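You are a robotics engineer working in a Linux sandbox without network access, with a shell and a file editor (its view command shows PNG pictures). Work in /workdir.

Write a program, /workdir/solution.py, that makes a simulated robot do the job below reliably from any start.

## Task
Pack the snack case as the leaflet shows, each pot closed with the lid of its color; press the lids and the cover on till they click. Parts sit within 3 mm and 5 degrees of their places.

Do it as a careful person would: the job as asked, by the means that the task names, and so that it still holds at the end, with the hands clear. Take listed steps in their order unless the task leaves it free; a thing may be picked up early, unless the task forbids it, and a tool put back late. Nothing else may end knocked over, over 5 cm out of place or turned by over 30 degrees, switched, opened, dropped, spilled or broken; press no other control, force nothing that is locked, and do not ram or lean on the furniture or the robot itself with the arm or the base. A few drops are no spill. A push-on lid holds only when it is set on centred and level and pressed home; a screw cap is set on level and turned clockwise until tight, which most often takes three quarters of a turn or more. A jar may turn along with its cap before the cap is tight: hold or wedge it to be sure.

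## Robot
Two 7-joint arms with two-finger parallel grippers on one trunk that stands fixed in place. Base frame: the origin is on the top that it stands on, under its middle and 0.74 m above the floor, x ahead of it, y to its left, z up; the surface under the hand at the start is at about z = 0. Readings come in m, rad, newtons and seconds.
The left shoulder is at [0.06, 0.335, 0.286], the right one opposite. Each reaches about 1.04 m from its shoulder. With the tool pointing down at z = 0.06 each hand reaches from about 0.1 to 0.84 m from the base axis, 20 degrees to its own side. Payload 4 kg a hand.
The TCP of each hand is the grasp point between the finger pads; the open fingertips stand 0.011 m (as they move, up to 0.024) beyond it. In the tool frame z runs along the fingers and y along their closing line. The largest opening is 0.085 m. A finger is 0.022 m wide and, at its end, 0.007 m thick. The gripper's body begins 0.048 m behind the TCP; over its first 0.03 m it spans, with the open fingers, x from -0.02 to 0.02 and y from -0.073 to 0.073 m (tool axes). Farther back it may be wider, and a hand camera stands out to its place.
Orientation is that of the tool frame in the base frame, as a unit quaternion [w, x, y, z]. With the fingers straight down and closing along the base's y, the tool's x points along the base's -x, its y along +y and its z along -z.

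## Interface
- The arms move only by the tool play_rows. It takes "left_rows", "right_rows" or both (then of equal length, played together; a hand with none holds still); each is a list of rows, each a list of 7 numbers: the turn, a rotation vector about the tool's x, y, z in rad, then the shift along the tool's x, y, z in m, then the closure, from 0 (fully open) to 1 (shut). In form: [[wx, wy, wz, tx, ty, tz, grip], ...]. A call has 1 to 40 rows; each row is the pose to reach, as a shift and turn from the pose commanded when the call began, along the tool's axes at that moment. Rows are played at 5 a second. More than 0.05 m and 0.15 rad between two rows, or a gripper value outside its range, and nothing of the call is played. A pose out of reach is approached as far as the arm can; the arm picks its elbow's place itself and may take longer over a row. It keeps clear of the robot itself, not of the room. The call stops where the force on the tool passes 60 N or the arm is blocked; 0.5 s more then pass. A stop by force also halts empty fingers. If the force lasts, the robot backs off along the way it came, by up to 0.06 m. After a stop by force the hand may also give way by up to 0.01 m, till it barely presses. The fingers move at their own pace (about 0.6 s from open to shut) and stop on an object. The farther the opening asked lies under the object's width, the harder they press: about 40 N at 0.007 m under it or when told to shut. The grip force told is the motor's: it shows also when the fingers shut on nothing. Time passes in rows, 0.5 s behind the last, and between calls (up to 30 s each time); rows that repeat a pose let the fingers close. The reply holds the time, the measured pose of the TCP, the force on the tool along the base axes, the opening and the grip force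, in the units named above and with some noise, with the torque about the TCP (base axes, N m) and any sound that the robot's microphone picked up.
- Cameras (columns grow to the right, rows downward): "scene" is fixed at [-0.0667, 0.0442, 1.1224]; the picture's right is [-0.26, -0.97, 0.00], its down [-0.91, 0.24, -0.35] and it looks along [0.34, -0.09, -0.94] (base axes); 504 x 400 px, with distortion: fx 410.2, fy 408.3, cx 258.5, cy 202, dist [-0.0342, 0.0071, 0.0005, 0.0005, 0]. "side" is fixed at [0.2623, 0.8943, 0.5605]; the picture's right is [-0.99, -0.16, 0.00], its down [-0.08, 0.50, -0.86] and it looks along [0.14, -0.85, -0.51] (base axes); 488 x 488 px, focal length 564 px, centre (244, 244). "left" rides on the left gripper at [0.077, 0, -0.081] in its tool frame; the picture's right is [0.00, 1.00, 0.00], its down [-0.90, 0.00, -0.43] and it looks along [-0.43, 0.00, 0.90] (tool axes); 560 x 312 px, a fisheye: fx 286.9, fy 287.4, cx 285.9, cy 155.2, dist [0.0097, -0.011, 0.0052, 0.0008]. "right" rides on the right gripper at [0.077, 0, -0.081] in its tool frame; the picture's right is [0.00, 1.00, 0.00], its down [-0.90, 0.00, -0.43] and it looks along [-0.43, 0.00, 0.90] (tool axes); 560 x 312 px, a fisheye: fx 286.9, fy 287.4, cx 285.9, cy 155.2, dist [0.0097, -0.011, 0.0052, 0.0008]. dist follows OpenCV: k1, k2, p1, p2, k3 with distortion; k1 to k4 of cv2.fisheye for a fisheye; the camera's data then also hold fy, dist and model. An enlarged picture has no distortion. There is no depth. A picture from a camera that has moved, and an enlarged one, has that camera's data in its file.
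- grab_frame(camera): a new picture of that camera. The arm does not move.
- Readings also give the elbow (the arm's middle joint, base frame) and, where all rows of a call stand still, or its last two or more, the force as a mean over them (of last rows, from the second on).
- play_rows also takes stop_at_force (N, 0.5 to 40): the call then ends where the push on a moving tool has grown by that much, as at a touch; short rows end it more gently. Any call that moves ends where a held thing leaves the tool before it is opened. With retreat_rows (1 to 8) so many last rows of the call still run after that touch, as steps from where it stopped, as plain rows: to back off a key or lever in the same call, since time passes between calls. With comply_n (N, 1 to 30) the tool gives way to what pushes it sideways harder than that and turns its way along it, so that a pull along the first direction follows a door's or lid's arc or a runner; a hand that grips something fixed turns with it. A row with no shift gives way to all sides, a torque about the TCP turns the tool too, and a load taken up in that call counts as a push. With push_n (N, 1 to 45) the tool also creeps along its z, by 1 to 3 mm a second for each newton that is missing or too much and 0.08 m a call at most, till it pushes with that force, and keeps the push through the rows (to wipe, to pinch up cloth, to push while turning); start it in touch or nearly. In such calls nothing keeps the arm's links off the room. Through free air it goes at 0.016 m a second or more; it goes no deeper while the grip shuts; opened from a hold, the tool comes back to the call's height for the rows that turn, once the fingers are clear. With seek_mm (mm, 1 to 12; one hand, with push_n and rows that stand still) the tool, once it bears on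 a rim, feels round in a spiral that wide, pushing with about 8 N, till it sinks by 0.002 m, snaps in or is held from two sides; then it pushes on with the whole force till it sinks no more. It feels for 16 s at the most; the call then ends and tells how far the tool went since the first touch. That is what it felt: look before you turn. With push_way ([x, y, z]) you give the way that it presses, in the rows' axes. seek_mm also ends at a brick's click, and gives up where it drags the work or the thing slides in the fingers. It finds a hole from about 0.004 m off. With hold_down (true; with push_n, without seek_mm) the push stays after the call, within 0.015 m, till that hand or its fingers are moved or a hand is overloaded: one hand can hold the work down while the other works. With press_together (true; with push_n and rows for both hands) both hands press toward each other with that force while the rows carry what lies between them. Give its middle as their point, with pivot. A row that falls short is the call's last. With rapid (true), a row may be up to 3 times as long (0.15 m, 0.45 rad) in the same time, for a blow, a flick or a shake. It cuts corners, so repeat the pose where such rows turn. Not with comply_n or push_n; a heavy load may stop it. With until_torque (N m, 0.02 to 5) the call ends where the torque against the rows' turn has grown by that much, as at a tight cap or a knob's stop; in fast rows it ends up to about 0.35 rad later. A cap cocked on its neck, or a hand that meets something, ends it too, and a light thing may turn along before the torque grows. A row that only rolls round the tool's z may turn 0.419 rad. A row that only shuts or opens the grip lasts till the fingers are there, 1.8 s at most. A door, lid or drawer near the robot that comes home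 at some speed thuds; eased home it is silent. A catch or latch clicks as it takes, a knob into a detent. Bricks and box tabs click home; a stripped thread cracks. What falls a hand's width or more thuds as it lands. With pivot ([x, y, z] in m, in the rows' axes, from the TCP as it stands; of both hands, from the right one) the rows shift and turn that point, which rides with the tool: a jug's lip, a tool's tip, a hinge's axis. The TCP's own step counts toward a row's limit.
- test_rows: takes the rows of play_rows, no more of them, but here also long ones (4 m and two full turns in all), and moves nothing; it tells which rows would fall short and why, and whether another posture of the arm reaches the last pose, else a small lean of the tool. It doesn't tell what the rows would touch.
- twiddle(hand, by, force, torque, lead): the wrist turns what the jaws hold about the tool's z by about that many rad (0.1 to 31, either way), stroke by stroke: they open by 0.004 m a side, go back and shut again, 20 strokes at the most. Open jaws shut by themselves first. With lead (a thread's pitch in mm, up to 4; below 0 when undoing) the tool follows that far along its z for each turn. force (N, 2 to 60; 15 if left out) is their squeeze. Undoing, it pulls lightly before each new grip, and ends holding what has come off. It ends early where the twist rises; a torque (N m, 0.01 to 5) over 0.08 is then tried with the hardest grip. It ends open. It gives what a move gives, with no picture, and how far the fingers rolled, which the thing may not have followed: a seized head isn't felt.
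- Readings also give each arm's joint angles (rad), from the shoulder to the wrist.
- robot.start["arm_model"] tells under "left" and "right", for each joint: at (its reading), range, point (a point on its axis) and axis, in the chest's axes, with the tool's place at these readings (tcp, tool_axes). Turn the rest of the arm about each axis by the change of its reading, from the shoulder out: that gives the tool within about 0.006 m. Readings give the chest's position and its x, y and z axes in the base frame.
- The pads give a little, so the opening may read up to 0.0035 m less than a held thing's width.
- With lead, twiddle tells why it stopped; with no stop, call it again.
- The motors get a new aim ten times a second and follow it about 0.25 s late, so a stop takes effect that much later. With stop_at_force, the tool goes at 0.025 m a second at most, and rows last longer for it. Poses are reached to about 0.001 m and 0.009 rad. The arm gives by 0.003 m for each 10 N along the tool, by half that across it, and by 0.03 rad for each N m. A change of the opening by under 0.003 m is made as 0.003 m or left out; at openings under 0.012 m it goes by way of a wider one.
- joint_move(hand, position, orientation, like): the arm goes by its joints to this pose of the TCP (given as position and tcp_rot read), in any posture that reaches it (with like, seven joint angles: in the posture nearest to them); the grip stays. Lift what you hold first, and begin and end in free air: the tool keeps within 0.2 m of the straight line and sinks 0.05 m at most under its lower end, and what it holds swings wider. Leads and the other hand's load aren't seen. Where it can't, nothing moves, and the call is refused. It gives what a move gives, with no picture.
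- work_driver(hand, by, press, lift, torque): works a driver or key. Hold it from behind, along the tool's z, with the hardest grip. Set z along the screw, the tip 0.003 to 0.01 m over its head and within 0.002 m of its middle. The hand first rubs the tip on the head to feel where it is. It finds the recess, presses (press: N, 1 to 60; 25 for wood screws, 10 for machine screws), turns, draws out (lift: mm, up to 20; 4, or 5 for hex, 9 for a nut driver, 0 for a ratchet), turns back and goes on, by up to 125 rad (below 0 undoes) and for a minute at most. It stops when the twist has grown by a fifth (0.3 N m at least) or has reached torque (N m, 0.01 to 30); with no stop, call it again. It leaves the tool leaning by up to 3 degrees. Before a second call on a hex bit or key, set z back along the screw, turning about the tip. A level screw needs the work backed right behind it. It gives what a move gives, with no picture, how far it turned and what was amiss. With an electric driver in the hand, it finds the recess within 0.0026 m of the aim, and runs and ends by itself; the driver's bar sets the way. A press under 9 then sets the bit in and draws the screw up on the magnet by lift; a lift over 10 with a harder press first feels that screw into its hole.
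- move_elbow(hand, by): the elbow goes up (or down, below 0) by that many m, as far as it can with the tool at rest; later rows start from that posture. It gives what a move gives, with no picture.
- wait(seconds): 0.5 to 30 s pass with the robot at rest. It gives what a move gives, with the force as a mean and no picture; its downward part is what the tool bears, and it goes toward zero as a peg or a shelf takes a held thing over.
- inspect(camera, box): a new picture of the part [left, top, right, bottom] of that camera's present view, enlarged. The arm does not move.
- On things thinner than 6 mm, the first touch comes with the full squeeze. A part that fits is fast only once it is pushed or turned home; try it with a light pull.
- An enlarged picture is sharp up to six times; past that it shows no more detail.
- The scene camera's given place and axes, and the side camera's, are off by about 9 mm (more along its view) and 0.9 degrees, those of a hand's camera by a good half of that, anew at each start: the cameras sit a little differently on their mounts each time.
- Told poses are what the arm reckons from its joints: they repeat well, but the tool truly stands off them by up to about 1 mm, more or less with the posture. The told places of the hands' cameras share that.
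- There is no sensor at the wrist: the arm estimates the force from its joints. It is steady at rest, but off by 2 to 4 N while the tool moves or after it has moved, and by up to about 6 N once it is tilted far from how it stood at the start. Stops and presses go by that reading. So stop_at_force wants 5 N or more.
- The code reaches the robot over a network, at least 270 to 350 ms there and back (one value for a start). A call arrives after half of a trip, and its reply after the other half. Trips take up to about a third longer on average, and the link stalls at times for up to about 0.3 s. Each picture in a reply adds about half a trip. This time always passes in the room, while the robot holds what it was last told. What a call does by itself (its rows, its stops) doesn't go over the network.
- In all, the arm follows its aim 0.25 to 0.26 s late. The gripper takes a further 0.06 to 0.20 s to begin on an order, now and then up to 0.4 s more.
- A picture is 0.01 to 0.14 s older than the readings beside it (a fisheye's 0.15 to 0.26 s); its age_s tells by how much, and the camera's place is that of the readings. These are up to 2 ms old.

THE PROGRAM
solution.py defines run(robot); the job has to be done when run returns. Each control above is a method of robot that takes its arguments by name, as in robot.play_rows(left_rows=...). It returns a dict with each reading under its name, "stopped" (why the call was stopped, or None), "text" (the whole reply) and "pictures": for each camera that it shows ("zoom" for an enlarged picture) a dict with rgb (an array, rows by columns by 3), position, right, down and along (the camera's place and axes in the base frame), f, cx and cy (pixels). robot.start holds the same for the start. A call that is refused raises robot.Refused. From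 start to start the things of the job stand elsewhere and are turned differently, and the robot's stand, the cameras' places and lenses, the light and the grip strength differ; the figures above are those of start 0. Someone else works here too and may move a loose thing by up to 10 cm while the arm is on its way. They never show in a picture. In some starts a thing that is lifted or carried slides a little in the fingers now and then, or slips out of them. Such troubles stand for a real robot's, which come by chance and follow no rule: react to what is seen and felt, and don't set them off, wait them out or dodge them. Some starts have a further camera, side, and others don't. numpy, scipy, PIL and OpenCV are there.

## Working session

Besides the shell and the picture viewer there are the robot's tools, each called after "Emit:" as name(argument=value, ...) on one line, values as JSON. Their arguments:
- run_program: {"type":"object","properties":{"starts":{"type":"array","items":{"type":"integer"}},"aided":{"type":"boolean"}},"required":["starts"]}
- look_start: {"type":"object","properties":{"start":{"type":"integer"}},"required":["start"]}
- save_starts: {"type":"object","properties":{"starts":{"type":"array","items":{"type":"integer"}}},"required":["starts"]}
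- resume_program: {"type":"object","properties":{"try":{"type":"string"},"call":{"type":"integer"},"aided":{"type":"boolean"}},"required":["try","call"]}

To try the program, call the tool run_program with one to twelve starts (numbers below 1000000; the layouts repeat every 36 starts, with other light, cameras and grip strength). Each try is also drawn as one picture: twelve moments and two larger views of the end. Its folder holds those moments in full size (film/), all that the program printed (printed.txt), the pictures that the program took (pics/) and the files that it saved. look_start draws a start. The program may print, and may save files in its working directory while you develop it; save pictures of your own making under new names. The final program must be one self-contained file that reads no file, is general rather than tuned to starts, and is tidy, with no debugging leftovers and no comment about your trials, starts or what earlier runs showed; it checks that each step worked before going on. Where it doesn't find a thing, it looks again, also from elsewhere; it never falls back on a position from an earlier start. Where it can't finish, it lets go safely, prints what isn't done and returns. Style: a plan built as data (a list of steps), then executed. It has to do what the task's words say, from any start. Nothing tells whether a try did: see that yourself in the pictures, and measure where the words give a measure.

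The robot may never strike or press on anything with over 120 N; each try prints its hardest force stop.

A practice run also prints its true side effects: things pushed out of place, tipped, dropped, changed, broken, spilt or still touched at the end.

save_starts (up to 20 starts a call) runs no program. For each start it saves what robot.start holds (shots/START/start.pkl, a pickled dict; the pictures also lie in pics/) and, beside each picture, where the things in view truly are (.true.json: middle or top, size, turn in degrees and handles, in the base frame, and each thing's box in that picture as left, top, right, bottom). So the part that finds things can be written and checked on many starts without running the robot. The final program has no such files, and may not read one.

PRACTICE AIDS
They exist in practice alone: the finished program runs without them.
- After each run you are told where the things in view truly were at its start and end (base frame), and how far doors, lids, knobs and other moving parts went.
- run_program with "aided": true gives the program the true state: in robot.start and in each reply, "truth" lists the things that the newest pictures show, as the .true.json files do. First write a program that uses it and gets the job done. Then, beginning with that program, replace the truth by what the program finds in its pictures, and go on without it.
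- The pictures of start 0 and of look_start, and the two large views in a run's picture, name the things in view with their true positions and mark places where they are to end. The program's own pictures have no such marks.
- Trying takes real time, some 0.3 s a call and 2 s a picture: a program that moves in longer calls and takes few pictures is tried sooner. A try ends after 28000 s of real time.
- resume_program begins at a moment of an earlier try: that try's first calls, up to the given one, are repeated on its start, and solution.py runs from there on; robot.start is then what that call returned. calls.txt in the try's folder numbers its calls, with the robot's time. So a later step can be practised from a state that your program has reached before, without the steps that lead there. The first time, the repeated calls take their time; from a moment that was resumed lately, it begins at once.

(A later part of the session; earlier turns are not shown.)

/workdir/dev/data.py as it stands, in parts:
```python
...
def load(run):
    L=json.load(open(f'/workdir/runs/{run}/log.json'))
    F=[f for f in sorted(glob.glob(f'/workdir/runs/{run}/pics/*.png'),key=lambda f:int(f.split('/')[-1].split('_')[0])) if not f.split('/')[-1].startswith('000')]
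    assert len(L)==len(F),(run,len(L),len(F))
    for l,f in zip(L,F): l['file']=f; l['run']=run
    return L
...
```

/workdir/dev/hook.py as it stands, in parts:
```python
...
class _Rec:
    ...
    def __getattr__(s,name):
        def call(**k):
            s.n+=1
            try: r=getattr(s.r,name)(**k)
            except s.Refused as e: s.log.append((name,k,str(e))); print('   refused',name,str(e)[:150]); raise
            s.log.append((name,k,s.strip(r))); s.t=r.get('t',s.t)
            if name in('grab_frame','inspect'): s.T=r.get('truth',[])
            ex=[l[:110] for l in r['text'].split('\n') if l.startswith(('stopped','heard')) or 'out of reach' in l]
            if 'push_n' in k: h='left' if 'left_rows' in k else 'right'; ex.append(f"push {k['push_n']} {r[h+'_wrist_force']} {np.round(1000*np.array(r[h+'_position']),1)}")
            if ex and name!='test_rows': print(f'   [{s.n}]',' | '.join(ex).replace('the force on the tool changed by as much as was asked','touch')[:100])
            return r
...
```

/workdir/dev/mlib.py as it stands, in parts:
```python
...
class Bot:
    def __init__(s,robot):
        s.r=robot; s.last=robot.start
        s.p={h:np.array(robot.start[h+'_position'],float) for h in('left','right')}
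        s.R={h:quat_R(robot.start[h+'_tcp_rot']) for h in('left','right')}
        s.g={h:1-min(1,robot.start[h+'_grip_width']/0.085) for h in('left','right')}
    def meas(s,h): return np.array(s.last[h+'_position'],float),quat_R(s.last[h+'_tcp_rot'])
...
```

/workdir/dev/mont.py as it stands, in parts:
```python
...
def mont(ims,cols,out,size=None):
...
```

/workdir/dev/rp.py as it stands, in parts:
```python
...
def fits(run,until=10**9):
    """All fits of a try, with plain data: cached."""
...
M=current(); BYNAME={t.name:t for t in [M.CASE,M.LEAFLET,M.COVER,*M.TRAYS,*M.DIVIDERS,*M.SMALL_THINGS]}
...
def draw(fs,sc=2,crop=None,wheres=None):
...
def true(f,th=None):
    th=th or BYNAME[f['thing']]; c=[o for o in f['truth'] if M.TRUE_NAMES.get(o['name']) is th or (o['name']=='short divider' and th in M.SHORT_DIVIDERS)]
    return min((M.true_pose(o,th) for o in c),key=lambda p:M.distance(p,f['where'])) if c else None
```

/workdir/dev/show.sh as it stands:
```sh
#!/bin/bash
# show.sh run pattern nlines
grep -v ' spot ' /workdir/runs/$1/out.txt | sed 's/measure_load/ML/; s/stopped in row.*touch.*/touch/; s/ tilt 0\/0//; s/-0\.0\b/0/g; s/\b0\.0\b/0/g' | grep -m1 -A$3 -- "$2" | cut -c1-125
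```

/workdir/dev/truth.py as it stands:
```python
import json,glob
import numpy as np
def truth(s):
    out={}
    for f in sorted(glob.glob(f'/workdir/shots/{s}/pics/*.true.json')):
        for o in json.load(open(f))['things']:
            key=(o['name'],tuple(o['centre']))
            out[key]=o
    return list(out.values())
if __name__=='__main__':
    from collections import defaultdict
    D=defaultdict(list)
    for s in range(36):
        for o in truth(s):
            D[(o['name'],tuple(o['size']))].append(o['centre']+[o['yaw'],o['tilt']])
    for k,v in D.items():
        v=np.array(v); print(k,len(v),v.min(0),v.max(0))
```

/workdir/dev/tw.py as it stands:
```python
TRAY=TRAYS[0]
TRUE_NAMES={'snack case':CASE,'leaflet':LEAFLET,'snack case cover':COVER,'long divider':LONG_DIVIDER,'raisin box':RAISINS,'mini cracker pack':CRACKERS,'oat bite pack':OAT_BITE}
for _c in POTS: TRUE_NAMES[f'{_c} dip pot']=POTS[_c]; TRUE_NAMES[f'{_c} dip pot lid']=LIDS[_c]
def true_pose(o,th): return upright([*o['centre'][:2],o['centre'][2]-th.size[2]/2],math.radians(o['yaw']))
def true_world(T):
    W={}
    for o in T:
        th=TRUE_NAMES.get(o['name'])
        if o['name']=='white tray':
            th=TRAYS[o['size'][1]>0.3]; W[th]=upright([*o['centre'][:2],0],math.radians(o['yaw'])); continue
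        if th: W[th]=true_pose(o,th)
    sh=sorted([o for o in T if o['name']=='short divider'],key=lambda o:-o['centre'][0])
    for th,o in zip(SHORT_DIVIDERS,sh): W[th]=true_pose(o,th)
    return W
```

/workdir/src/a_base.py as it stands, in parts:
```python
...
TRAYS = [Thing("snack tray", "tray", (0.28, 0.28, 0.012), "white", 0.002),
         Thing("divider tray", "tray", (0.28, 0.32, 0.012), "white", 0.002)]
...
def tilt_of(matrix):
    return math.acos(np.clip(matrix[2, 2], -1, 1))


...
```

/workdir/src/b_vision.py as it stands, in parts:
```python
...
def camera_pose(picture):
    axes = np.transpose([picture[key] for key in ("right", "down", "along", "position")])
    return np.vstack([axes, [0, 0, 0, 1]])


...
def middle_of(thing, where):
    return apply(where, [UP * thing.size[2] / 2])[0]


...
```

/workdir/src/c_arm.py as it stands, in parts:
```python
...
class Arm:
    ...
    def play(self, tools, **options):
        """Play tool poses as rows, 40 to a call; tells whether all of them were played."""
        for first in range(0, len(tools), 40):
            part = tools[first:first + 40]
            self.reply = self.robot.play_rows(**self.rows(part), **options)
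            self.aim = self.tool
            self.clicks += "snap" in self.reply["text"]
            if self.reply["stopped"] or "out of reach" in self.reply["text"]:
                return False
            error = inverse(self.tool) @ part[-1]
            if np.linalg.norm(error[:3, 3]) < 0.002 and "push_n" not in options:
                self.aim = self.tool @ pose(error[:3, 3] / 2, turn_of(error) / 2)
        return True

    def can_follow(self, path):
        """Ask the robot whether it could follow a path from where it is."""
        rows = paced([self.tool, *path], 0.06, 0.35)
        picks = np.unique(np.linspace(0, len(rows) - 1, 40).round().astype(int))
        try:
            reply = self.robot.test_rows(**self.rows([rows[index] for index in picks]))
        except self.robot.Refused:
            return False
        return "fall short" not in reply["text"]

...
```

```bash
cd /workdir && for s in 1 2 3 5 6 8 9 14 17 25 32 34; do echo "--- $s"; grep -E '^[a-z].*: |!! [sl]|!!e|!! no|force on|passed|reach' runs/025_start$s/out.txt | grep -v touch | sed 's/measure_load/ML/' | cut -c1-110 | uniq -c | sed 's/^ *//' | head -7; done
```

```text
--- 1
1 long divider: it has slipped out
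1 red pot: the right arm was held up on its way
7 red pot: the red pot is nowhere to be seen
--- 2
1   [314] ML 6.5 67.8 !!e(0.3,2.9,-6.8,-0.4) tilt 13/0 ca51/164 ca52/165 pa32/47 pa41/30
1   [323] has_settled ok 0.3 0.1 !!e(-0.6,0.6,-5.9,0.2) tilt 0/14 pa35/31 pa36/30
7 cracker pack: no hand can take it
--- 3
8 yellow lid: no hand can take it
--- 5
1   [270] has_settled !! no 0.2 5.4 e(0.3,0.2,0.9,0.0) tilt 0/1 li14/87 li16/85
1   [303] ML 6.6 65.2 !!e(-1.3,4.6,-6.3,-0.0) tilt 7/1 ca44/161 ca52/143 pa39/49 pa50/40
1   [312] has_settled ok 0.2 0.5 !!e(-1.0,4.4,-4.7,0.0) tilt 0/8 pa41/28 pa42/28
--- 6
1 blue lid: something is in its way
--- 8
1   [303] ML 4.0 63.8 !!e(-0.0,3.0,-6.1,-0.0) tilt 6/0 ca50/157 ca51/157 pa34/48 pa40/48
1   [312] has_settled ok 0.1 0.7 !!e(0.5,2.1,-4.5,0.0) tilt 0/6 pa33/32 pa34/32
1   [325] ML 6.2 62.9 !!e(0.5,4.0,-7.5,0.1) tilt 7/0 ca55/160 ca55/160 pa33/47 pa43/32
1   [332] has_settled ok 0.4 0.1 !!e(0.1,3.1,-5.9,-0.0) tilt 0/7 pa36/36 pa38/35
1   [345] ML 3.0 64.6 !!e(1.0,2.2,-5.0,0.1) tilt 5/0 ca53/160 ca53/160 pa35/49 pa42/49
1   [349] has_settled ok 0.3 0.1 !!e(0.3,1.0,-3.9,0.2) tilt 0/5 pa27/34 pa27/34
8 cracker pack: no hand can take it
--- 9
1 yellow pot: the yellow pot is not where it was
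1 blue lid: the right arm was held up on its way
1   [269] has_settled ok 2.0 2.0 !!e(-1.4,-1.4,-5.5,0.0) tilt 0/179 li21/89 li21/90
1   [272] measure !!e(-4.0,-2.6,-5.5,0.0) tilt 0/180 li26/96 li26/96
1   [272] check stray 3.2 2.0 !!e(-2.4,-2.2,-5.5,0.0) tilt 0/180 li26/96 li26/96
1   [278] measure !!e(-3.8,-3.5,-5.5,0.0) tilt 0/180 li23/96 li23/96
1   [280] measure !!e(-4.4,-1.6,-5.5,0.0) tilt 0/180 li18/92 li18/92
--- 14
1 blue lid: the blue lid is not where it was
1   [286] ML 1.3 59.4 !!e(2.6,-2.6,-0.1,0.0) tilt 7/0 ca53/273 ca54/272 po31/62 po31/62 li20/86 li24/92
1   [291] ML 0.6 11.5 !!e(2.5,-2.2,1.0,0.0) tilt 0/7 li23/90 li25/93
1   [306] ML 3.9 59.2 !!e(2.0,-2.4,-0.4,0.0) tilt 7/0 ca52/281 ca52/281 po30/58 po31/58 li19/86 li23/90
1   [310] ML 0.1 12.2 !!e(1.8,-2.2,0.7,0.0) tilt 0/7 li23/90 li24/92
1 [333] 581s !! set_aside
--- 17
8 yellow lid: the yellow lid is not where it was
--- 25
1   [282] ML 0.2 11.4 !!e(-1.6,-0.5,-2.1,0.0) tilt 0/8 li29/92 li30/93
1   [302] measure !!e(57.5,-847.1,-5.0,-21.3) tilt 0/0 pa21/67 pa24/62
1   [304] measure !!e(59.1,-847.8,-5.0,-21.2) tilt 0/0 pa18/81 pa18/81
1 oat bite pack: the oat bite pack is not where it was
7 oat bite pack: no hand can take it
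--- 32
8 blue pot: the blue pot is not where it was
--- 34
1    [3] stopped in row 38 (right hand): the force on the tool passed its limit at 69 N (the readings are fro
1    [9] stopped in row 5 (right hand): the force on the tool passed its limit at 70 N (the readings are from
```

```bash
cd /workdir && cat > dev/calls.py <<'E'
"""calls.py RUN FROM TO"""
import sys,pickle,numpy as np
from scipy.spatial.transform import Rotation as R
np.set_printoptions(suppress=True,precision=3)
L=pickle.load(open(f'/workdir/runs/{sys.argv[1]}/rec.pkl','rb'))
for i in range(int(sys.argv[2]),min(len(L),int(sys.argv[3])+1)):
    n,k,r=L[i]
    if isinstance(r,str): print(i,n,r[:100]); continue
    if n=='test_rows': print(i,'test',r['text'][:110].replace('\n',' ')); continue
    if n not in('play_rows','start'): print(i,n); continue
    for h in('left','right'):
        if h+'_rows' in k or n=='start':
            w,x,y,z=r[h+'_tcp_rot']; T=R.from_quat([x,y,z,w]).as_matrix()
            print(i,h[0],len(k.get(h+'_rows',[])),np.array(r[h+'_position']),'yaw %.2f lean %.2f'%(np.arctan2(-T[0,1],T[1,1]),np.arctan2(T[2,0],-T[2,2])),'w',r[h+'_grip_width'],'F',r[h+'_wrist_force'],(r.get('stopped') or '')[:70].replace('stopped in ','').replace('the force on the tool',''))
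E
python3 dev/calls.py 025_start34 0 9; cat > /tmp/q.py <<'E'
import sys; sys.path.insert(0,'/workdir/dev')
from rp import *
ims=[cv2.imread(f) for f in sorted(glob.glob('/workdir/runs/025_start34/film/*.png'))]
print(len(ims),ims[0].shape); mont([cv2.resize(ims[i],None,fx=0.8,fy=0.8) for i in(0,min(6,len(ims)-1),-1)],3,'/workdir/dev/view/m.png')
E
python3 /tmp/q.py
```

```text
0 l 0 [0.464 0.593 0.271] yaw -0.00 lean 0.00 w 0.0851 F [0.0, 0.0, 0.0] 
0 r 0 [ 0.376 -0.003  0.254] yaw -0.00 lean 0.00 w 0.0851 F [0.0, 0.0, 0.0] 
1 test every row is in reach
2 test every row is in reach
3 r 38 [ 0.26  -0.656  0.246] yaw 1.70 lean 0.12 w 0.0851 F [-1.3, -0.4, 1.9] row 38 (right hand):  passed its limit
4 test every row is in reach
5 test every row is in reach
6 l 16 [0.25  0.68  0.251] yaw -1.57 lean -0.00 w 0.0851 F [1.0, -0.3, -0.6] 
7 test every row is in reach
8 test every row is in reach
9 r 6 [ 0.247 -0.657  0.244] yaw 1.61 lean 0.12 w 0.0851 F [2.2, -0.6, 1.8] row 5 (right hand):  passed its limit 
12 (400, 640, 3)
```

View /workdir/dev/view/m.png

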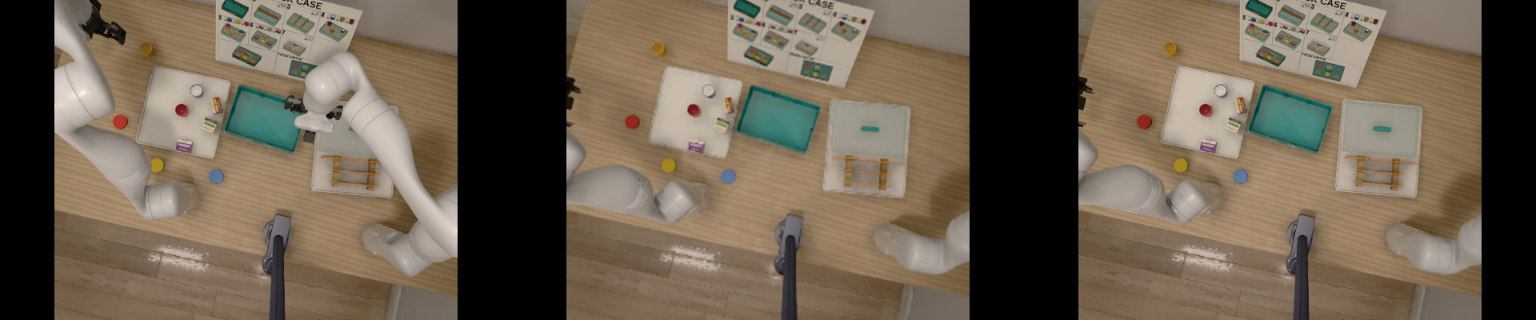

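```bash
cd /workdir && cat > /tmp/q.py <<'E'
import sys; sys.path.insert(0,'/workdir/dev')
from rp import *
from truth import truth
print(os.listdir('/workdir/runs/025_start34'),os.listdir('/workdir/runs/025_start34/pics'))
for s in range(36):
    st=pickle.load(open(f'/workdir/shots/{s}/start.pkl','rb')); W=M.true_world(truth(s)); c=M.camera_pose(st['pictures']['scene'])
    print(s,'case %.2f %.2f'%tuple(W[M.CASE][:2,3]),'tray %.2f %.2f'%tuple(W[M.TRAYS[0]][:2,3]),'S' if 'side' in st['pictures'] else ' ',end=' | ' if s%4<3 else '\n')
ims=[cv2.imread(f) for f in sorted(glob.glob('/workdir/runs/025_start34/pics/*.png'))]
mont(ims,2,'/workdir/dev/view/m.png')
E
python3 /tmp/q.py
```

```text
['film', 'calls.txt', 'solution.py', 'rec.pkl', 'printed.txt', 'out.txt', 'pics', 'film.png'] ['000_scene.png', '000_left.json', '000_left.png', '000_scene.json', '000_right.png', '000_side.json', '000_right.json', '000_side.png']
0 case 0.36 -0.09 tray 0.35 0.20 S | 1 case 0.36 -0.10 tray 0.36 0.22 S | 2 case 0.35 -0.04 tray 0.33 0.25 S | 3 case 0.35 -0.04 tray 0.36 0.25 S
4 case 0.38 -0.14 tray 0.34 0.15 S | 5 case 0.33 0.01 tray 0.34 0.30 S | 6 case 0.35 -0.02 tray 0.35 0.30 S | 7 case 0.36 -0.08 tray 0.34 0.20 S
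8 case 0.32 -0.01 tray 0.29 0.30 S | 9 case 0.34 0.01 tray 0.34 0.30 S | 10 case 0.36 -0.09 tray 0.34 0.20 S | 11 case 0.33 -0.05 tray 0.34 0.26 S
12 case 0.37 -0.09 tray 0.35 0.20 S | 13 case 0.35 -0.09 tray 0.34 0.20 S | 14 case 0.33 -0.03 tray 0.29 0.26 S | 15 case 0.33 -0.12 tray 0.34 0.20 S
16 case 0.38 -0.08 tray 0.34 0.20 S | Traceback (most recent call last):
  File "/tmp/q.py", line 7, in <module>
    print(s,'case %.2f %.2f'%tuple(W[M.CASE][:2,3]),'tray %.2f %.2f'%tuple(W[M.TRAYS[0]][:2,3]),'S' if 'side' in st['pictures'] else ' ',end=' | ' if s%4<3 else '\n')
                                                                           ~^^^^^^^^^^^^
KeyError: Thing(name='snack tray', kind='tray', size=(0.28, 0.28, 0.012), colour='white', rounding=0.002)
```

View /workdir/dev/view/m.png

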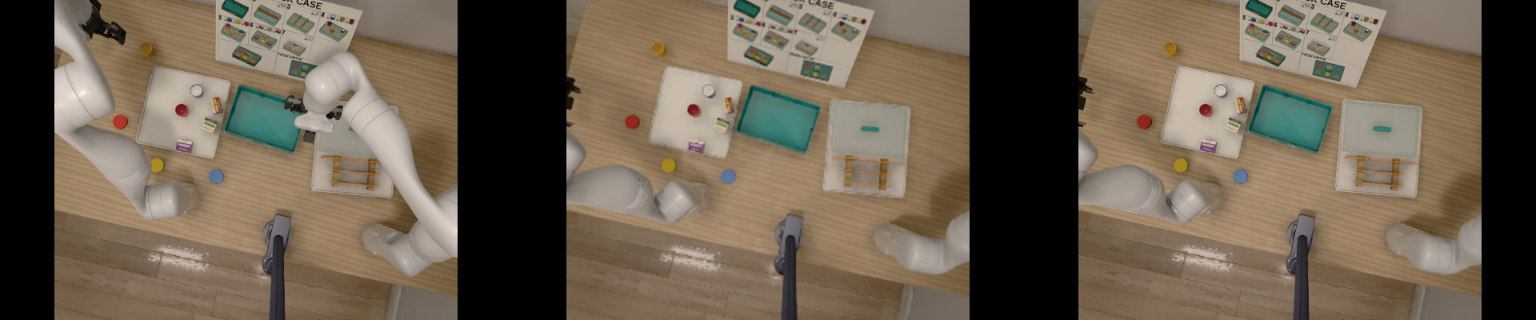

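```bash
cd /workdir && cat > /tmp/q.py <<'E'
import sys; sys.path.insert(0,'/workdir/dev')
from rp import *
from truth import truth
for s in range(36):
    st=pickle.load(open(f'/workdir/shots/{s}/start.pkl','rb')); W=M.true_world(truth(s))
    print(s,'%.2f %.2f'%tuple(W[M.CASE][:2,3]),'S' if 'side' in st['pictures'] else ' ',np.round(st['pictures']['side']['position'],2).tolist() if 'side' in st['pictures'] and s>30 else '',end=' | ')
ims=[cv2.imread(f) for f in sorted(glob.glob('/workdir/runs/025_start34/pics/*.png'))]
mont([ims[3],ims[1]],2,'/workdir/dev/view/m.png')
E
python3 /tmp/q.py
```

```text
0 0.36 -0.09 S  | 1 0.36 -0.10 S  | 2 0.35 -0.04 S  | 3 0.35 -0.04 S  | 4 0.38 -0.14 S  | 5 0.33 0.01 S  | 6 0.35 -0.02 S  | 7 0.36 -0.08 S  | 8 0.32 -0.01 S  | 9 0.34 0.01 S  | 10 0.36 -0.09 S  | 11 0.33 -0.05 S  | 12 0.37 -0.09 S  | 13 0.35 -0.09 S  | 14 0.33 -0.03 S  | 15 0.33 -0.12 S  | 16 0.38 -0.08 S  | 17 0.32 -0.04 S  | 18 0.38 -0.18 S  | 19 0.30 -0.15 S  | 20 0.37 -0.04 S  | 21 0.35 -0.09 S  | 22 0.34 -0.04 S  | 23 0.36 -0.04 S  | 24 0.32 -0.05 S  | 25 0.37 -0.10 S  | 26 0.35 0.01 S  | 27 0.35 -0.10 S  | 28 0.30 -0.14 S  | 29 0.35 -0.09 S  | 30 0.37 -0.09 S  | 31 0.29 -0.04 S [0.4, 0.98, 0.44] | 32 0.33 -0.10 S [0.35, 0.88, 0.58] | 33 0.31 -0.04 S [0.35, 0.88, 0.37] | 34 0.37 0.12 S [0.05, 1.12, 0.39] | 35 0.35 -0.09 S [0.57, 1.13, 0.48] | 
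```

View /workdir/dev/view/m.png

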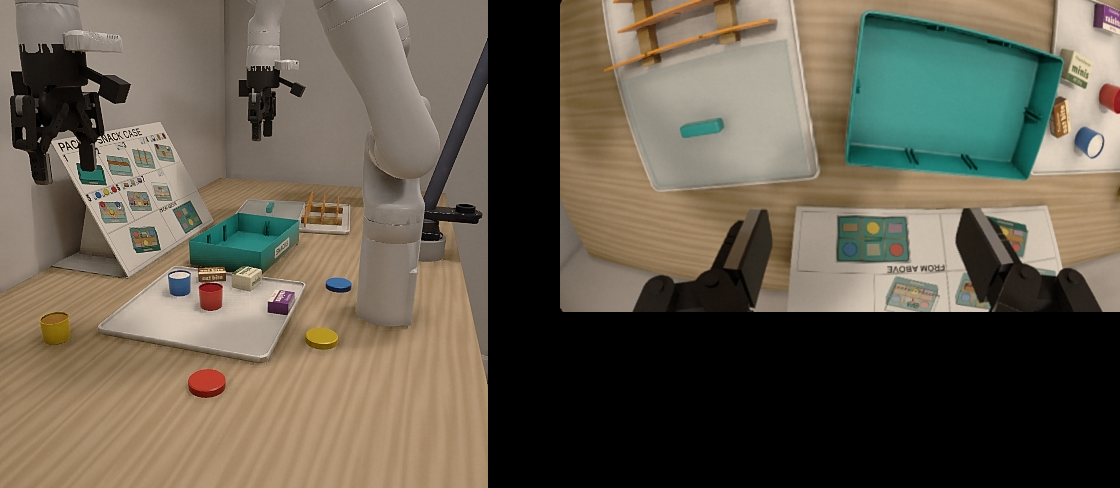

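```bash
cd /workdir && dev/show.sh 025_start32 '== blue pot' 12; dev/show.sh 025_start17 '== yellow lid' 9;  python3 dev/calls.py 025_start32 128 134
```

```text
[120] 232s == blue pot
  [126] approach right [0.78 0.08] [-1. -1. 35.] 
blue pot: the blue pot is not where it was
[127] 254s !! regroup po15/96 po15/96
  [133] aim_camera True left [0.15 0.02 0.21] [ 2.88 -0.16] 
  [136] aim_camera True left [ 0.11 -0.02  0.21] [ 1.84 -0.15] 
  [143] approach right [0.79 0.09] [-1. -1. 35.] 
blue pot: the blue pot is not where it was
[144] 295s !! regroup po16/96 po16/96
  [150] aim_camera True left [0.15 0.02 0.22] [ 2.87 -0.15] 
  [153] aim_camera True left [ 0.11 -0.02  0.22] [ 1.83 -0.14] 
  [156] aim_camera True left [0.15 0.03 0.21] [-3.14 -0.15] 
  [163] approach right [0.78 0.09] [-1. -1. 35.] 
[226] 398s == yellow lid
  [231] approach left [0.26 0.26] [-5. -1. 25.] 
yellow lid: the yellow lid is not where it was
[232] 413s !! regroup li11/96 li11/96
  [235] aim_camera True left [0.15 0.   0.21] [ 2.88 -0.15] 
  [238] aim_camera True left [ 0.09 -0.04  0.21] [ 1.57 -0.15] 
  [241] approach left [0.26 0.26] [-5. -1. 25.] 
yellow lid: the yellow lid is not where it was
[242] 429s !! regroup li11/96 li11/96
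  [245] aim_camera True left [0.15 0.   0.21] [ 2.88 -0.15] 
128 test every row is in reach
129 test every row is in reach
130 r 40 [ 0.276 -0.638  0.243] yaw 1.84 lean 0.00 w 0.0495 F [0.6, -2.6, -0.8] 
131 r 4 [ 0.25 -0.68  0.25] yaw 1.57 lean -0.00 w 0.0495 F [1.3, 0.6, 1.5] 
132 test every row is in reach
133 l 23 [0.146 0.018 0.215] yaw 2.88 lean -0.16 w 0.0846 F [-1.3, -3.0, -2.7] 
134 grab_frame
```

```bash
cd /workdir/dev && cat > /tmp/q.py <<'E'
import sys; sys.path.insert(0,'/workdir/dev')
from rp import *
ims=[]
for run,n in(('025_start32',127),('025_start17',232),('025_start25',302)):
    F=fits(run,n+12); f=[f for f in F if f['n']==n][-1]; t=true(f)
    print(run,1000*f['guess'][:3,3],1000*f['where'][:3,3],None if t is None else 1000*t[:3,3])
    ims.append(draw([f],2,crop=(130,0,430,260)))
mont(ims,3,'view/m.png')
E
OMP_NUM_THREADS=1 python3 /tmp/q.py; grep -E ' spot (oat|blue pot|yellow lid)' ../runs/025_start{25,32,17}/out.txt | cut -c9-110 | head -12
```

```text
025_start32 [94.8 33.7  0. ] [95.9 31.7  0. ] [96. 33.  0.]
025_start17 [94.3 14.6  0. ] [94.9 14.4  0. ] [94.  15.   0.5]
025_start25 [ 376.2 -555.     0. ] [ 385.4 -553.5    0. ] [319. 293.   5.]
025_start25/out.txt:  [51] spot blue pot [0.442 0.195 0.005] po27/220 po19/350
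025_start25/out.txt:  [51] spot yellow lid [ 0.195 -0.01   0.   ] li37/391 li20/195
025_start25/out.txt:  [51] spot oat bite pack [ 0.376 -0.555  0.   ] pa46/189 pa46/189
025_start25/out.txt:  [313] spot oat bite pack [ 0.325 -0.009  0.006] pa61/21 pa61/28
025_start32/out.txt:  [51] spot blue pot [0.095 0.034 0.   ] po31/367 po17/174
025_start32/out.txt:  [51] spot yellow lid [0.417 0.103 0.005] li37/385 li15/229
025_start32/out.txt:  [51] spot oat bite pack [0.27  0.117 0.005] pa38/362 pa27/373
025_start32/out.txt:  [137] spot blue pot [0.096 0.033 0.   ] po35/206 po15/221
025_start32/out.txt:  [154] spot blue pot False po17/223 po17/223
025_start32/out.txt:  [157] spot blue pot [0.095 0.032 0.   ] po32/309 po13/332
025_start32/out.txt:  [174] spot blue pot [0.096 0.033 0.   ] po34/206 po17/223
025_start32/out.txt:  [191] spot blue pot [0.096 0.033 0.   ] po32/206 po17/223
```

View /workdir/dev/view/m.png

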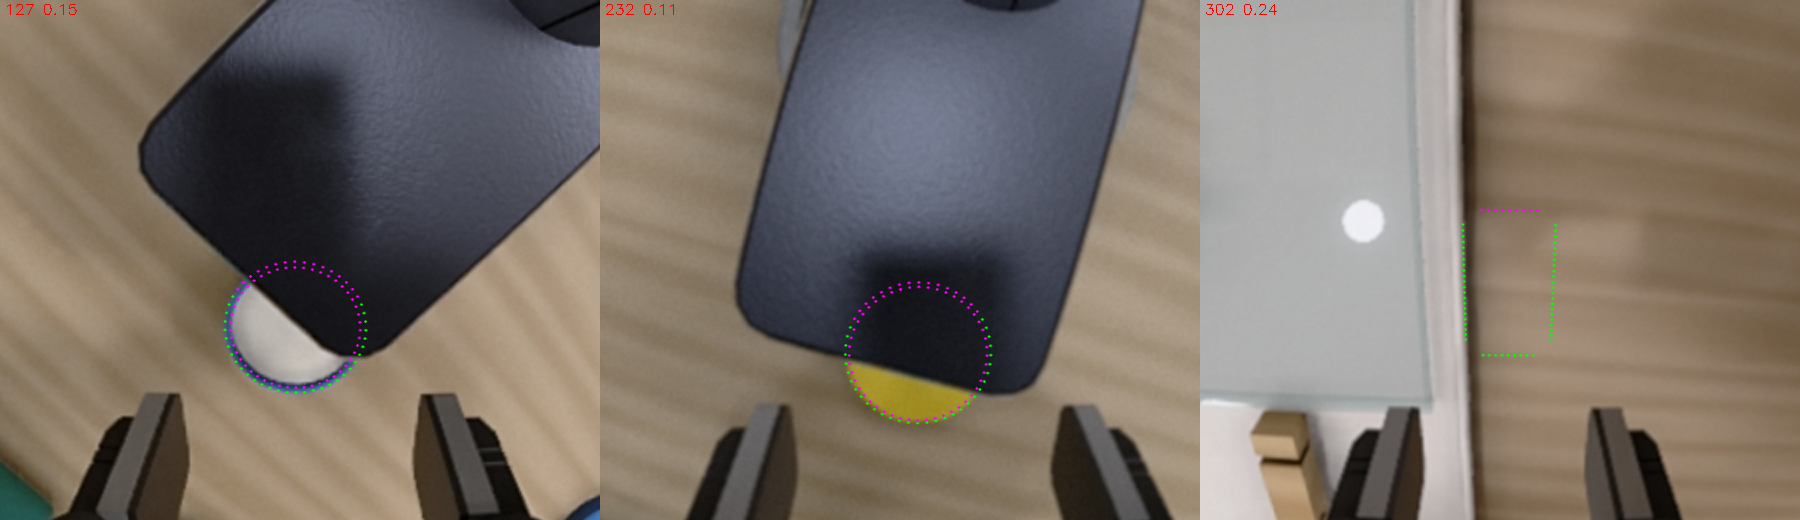

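```bash
cd /workdir/dev && rm -f ../runs/025_start{32,17,25}/fits.pkl ../runs/021_start1/fits.pkl; cat > cache.py <<'E'
from rp import *
for r in sys.argv[1:]: print(r,len(fits(r)),flush=True)
E
(export OMP_NUM_THREADS=1; nohup python3 cache.py 025_start{3,8,2,9,25,32} 021_start{7,6} > /tmp/c1.log 2>&1 & nohup python3 cache.py 025_start{5,14,6,17,1} 021_start3 > /tmp/c2.log 2>&1 &) ; cd ..; dev/show.sh 025_start1 '== red pot' 6;  dev/show.sh 025_start9 '== blue lid' 14; n=$(grep -m1 -B1 'red pot: the right' runs/025_start1/out.txt | head -1 | grep -oE '[0-9]+' | head -1); python3 dev/calls.py 025_start1 $((n-3)) $n;  n=$(grep -m1 -B1 'blue lid: the right' runs/025_start9/out.txt | head -1 | grep -oE '[0-9]+' | head -1); python3 dev/calls.py 025_start9 $((n-3)) $n
```

```text
[210] 365s == red pot
  [215] approach right [-2.88  0.09] [ 2.  1. 35.] 
  [216] measure e(1.6,1.7,0,0) po27/96 po28/96
  [218] measure e(0,0.4,0,0) po46/99 po46/99
   [222] stopped in row 10 (right hand): the held thing left the tool; the commanded pose is now the measured
red pot: the right arm was held up on its way
[222] 395s !! regroup po46/99 po46/99
[226] 409s == blue lid
  [228] approach right [-2.88 -0.17] [-4. -1. 24.] 
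  [229] measure e(-1.7,-0.4,-0.5,0) li37/104 li37/104
  [231] measure e(-1.9,-0.1,-0.5,0) li33/90 li33/90
   [235] heard: thud | stopped in row 8 (right hand): the held thing left the tool; the commanded pose is now
blue lid: the right arm was held up on its way
[235] 424s !! regroup li33/90 li33/90
  [240] aim_camera True left [0.27 0.1  0.21] [ 1.83 -0.15] 
  [243] aim_camera True left [0.31 0.15 0.21] [ 3.14 -0.15] 
  [249] approach right [-0.79 -0.  ] [ 0. -0. 23.] 
  [250] measure e(-1.0,-0.3,-0.5,0) tilt 0/180 li39/96 li39/96
  [252] measure e(-0.7,-1.1,-0.5,0) tilt 0/180 li39/92 li39/92
  [257] ML 0.9 60.2 e(0.4,0.1,-0.3,0) tilt 0/179 ca57/304 ca57/304 po40/62 po40/62 li29/88 li31/88
  [262] ML 0.8 11.8 e(0,-0.2,-0.7,0) tilt 0/179 li25/88 li25/88
  [267] ML 0.4 12.3 e(-0.6,0.4,-1.2,0) tilt 0/179 li27/88 li27/88
219 r 2 [0.36  0.224 0.041] yaw -2.88 lean 0.08 w 0.0399 F [-2.0, -1.4, 2.8] 
220 r 4 [0.36  0.224 0.109] yaw -2.88 lean 0.08 w 0.0399 F [-1.5, 0.2, -0.7] 
221 test every row is in reach
222 r 13 [0.396 0.028 0.109] yaw -2.49 lean 0.09 w 0.0337 F [-2.8, -0.5, -0.7] row 10 (right hand): the held thing left the tool; the comm
232 r 2 [0.172 0.294 0.024] yaw -2.88 lean -0.18 w 0.0491 F [-0.1, -0.5, 0.6] 
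233 r 5 [0.172 0.294 0.12 ] yaw -2.88 lean -0.17 w 0.0491 F [-0.5, -0.2, -0.2] 
234 test every row is in reach
235 r 19 [0.258 0.146 0.12 ] yaw 2.98 lean -0.18 w 0.0416 F [-1.8, -0.8, -0.4] row 8 (right hand): the held thing left the tool; the comma
```

```bash
cd /workdir/dev && sleep 420; cat /tmp/c1.log /tmp/c2.log | tr '\n' ';'; cat > slides.py <<'E'
from rp import *
runs=[os.path.basename(os.path.dirname(f)) for a in sys.argv[1:] for f in sorted(glob.glob(f'/workdir/runs/{a}/fits.pkl'))]; n=0
for run in runs:
    F=[f for f in fits(run) if 'measure_load' in f['by'] and f['by'].startswith('fit/refit') and BYNAME[f['thing']] in M.SMALL_THINGS and f['spread'][4]>0.2]
    seen=set()
    for f in F:
        t=true(f); th=BYNAME[f['thing']]
        if t is None: continue
        o=[o for o in f['truth'] if M.TRUE_NAMES.get(o['name']) is th][0]; n+=1
        d=1000*(M.middle_of(th,t)-M.middle_of(th,f['guess']))@f['axes']; e=1000*(M.middle_of(th,f['where'])-M.middle_of(th,f['guess']))@f['axes']
        if np.linalg.norm(d)>2.3 or np.linalg.norm(e)>3.5 or 2<o['tilt']<170: print(run,f['n'],th.name,'true',d,o['tilt'],'fit',e,'%.0f'%np.degrees(M.tilt_of(f['where'])),'%.2f'%f['score'])
print(n)
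E
OMP_NUM_THREADS=1 python3 slides.py '02[15]_*'
```

```text
025_start3 306;025_start8 347;025_start2 342;025_start9 370;025_start25 370;025_start32 230;021_start7 427;021_start6 280;025_start5 461;025_start14 470;025_start6 426;025_start17 301;025_start1 431;021_start3 284;021_start3 137 blue pot true [-0.7 -0.1  0.7] 0 fit [-3.3 -0.4  3. ] 3 0.41
021_start6 149 blue pot true [-0.5  0.4  0.7] 1 fit [-3.1 -0.8  2.7] 3 0.43
021_start6 199 red pot true [ 0.8 -0.2 -0.1] 0 fit [-3.4 -0.4  3.3] 3 0.36
021_start7 282 red lid true [-1.3  0.4 -1. ] 10 fit [-1.4  0.1  2.1] 3 0.29
021_start7 307 oat bite pack true [-0.4 -0.4  0.1] 0 fit [-3.2 -0.4  4.8] 5 0.51
025_start1 176 blue pot true [ 0.5 -0.6  0.6] 1 fit [-2.5 -0.2  2.8] 3 0.38
025_start14 291 red lid true [-2.8 -0.1  0.6] 7 fit [-2.1 -0.3  0.8] 2 0.25
025_start14 310 red lid true [-2.4 -0.3  0.4] 7 fit [-2.6 -0.3  1.2] 1 0.24
025_start14 349 oat bite pack true [-0.8 -0.6  0.4] 0 fit [-5.3 -0.7  7.2] 4 0.41
025_start17 147 blue pot true [ 0.8 -0.   1.5] 0 fit [-1.8 -0.2  3.1] 1 0.44
025_start17 169 yellow pot true [-0.7 -0.1  0.9] 0 fit [-3.7 -0.1  7.1] 1 0.28
025_start17 189 red pot true [-0.3  0.1  0.9] 0 fit [-2.9  1.   5.2] 2 0.30
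025_start2 170 yellow pot true [ 0.2  0.3 -0.1] 0 fit [-2.8  0.1  5.1] 1 0.27
025_start2 314 oat bite pack true [-0.3  0.5  0.2] 0 fit [-3.6 -0.1  7. ] 13 0.41
025_start25 151 blue pot true [-0.1 -0.4  0.6] 0 fit [-3.6 -0.1  3.4] 3 0.35
025_start25 176 yellow pot true [-1.  -0.5  0.8] 1 fit [-4.8 -0.9  7.8] 2 0.28
025_start25 201 red pot true [0.1 0.1 1.1] 0 fit [-3.5  0.   3.6] 3 0.30
025_start25 282 red lid true [-0.2 -0.2 -2.2] 8 fit [-0.9 -0.2  0.9] 4 0.30
025_start5 303 oat bite pack true [ 1.4  0.4 -0.1] 1 fit [-3.8  0.9  6.2] 7 0.50
025_start5 325 oat bite pack true [0.5 0.9 0.3] 0 fit [-1.6  0.6  5. ] 11 0.40
025_start5 417 yellow lid true [ 0.6 -1.3  0. ] 0 fit [ 4.5 -0.6  0. ] 12 0.25
025_start5 442 red lid true [ 0.7  0.7 -0.1] 0 fit [ 4.6  0.3 -0.8] 11 0.21
025_start6 324 oat bite pack true [0.7 0.1 0.9] 0 fit [-3.8 -0.7  6.1] 6 0.44
025_start8 172 yellow pot true [-1.2  0.9  0.3] 1 fit [-3.8  0.3  6.8] 1 0.30
025_start8 303 oat bite pack true [ 0.1 -0.2  0.6] 0 fit [-3.6  0.3  6.7] 6 0.40
025_start8 325 oat bite pack true [0.6 0.3 0.6] 0 fit [-4.5  0.4  8.1] 7 0.43
025_start8 345 oat bite pack true [0.8 0.8 0.3] 0 fit [-2.4  0.1  5.3] 5 0.42
025_start9 192 yellow pot true [-0.5  0.2 -0.1] 0 fit [-3.   0.1  2.2] 2 0.33
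025_start9 267 blue lid true [ 1.5  1.4 -1.2] 179 fit [ 0.6 -0.1 -2. ] 1 0.27
025_start9 285 blue lid true [ 3.9  0.3 -4. ] 180 fit [ 3.   0.1 -5.2] 1 0.32
025_start9 327 blue lid true [ 3.2 -0.1 -2.8] 180 fit [ 2.5  0.3 -1.9] 6 0.26
025_start9 332 blue lid true [ 3.1 -0.  -2.6] 179 fit [1.  0.5 0.6] 3 0.24
025_start9 337 blue lid true [ 1.9 -0.3 -3.1] 177 fit [ 2.  -0.3 -5.4] 4 0.24
128
```

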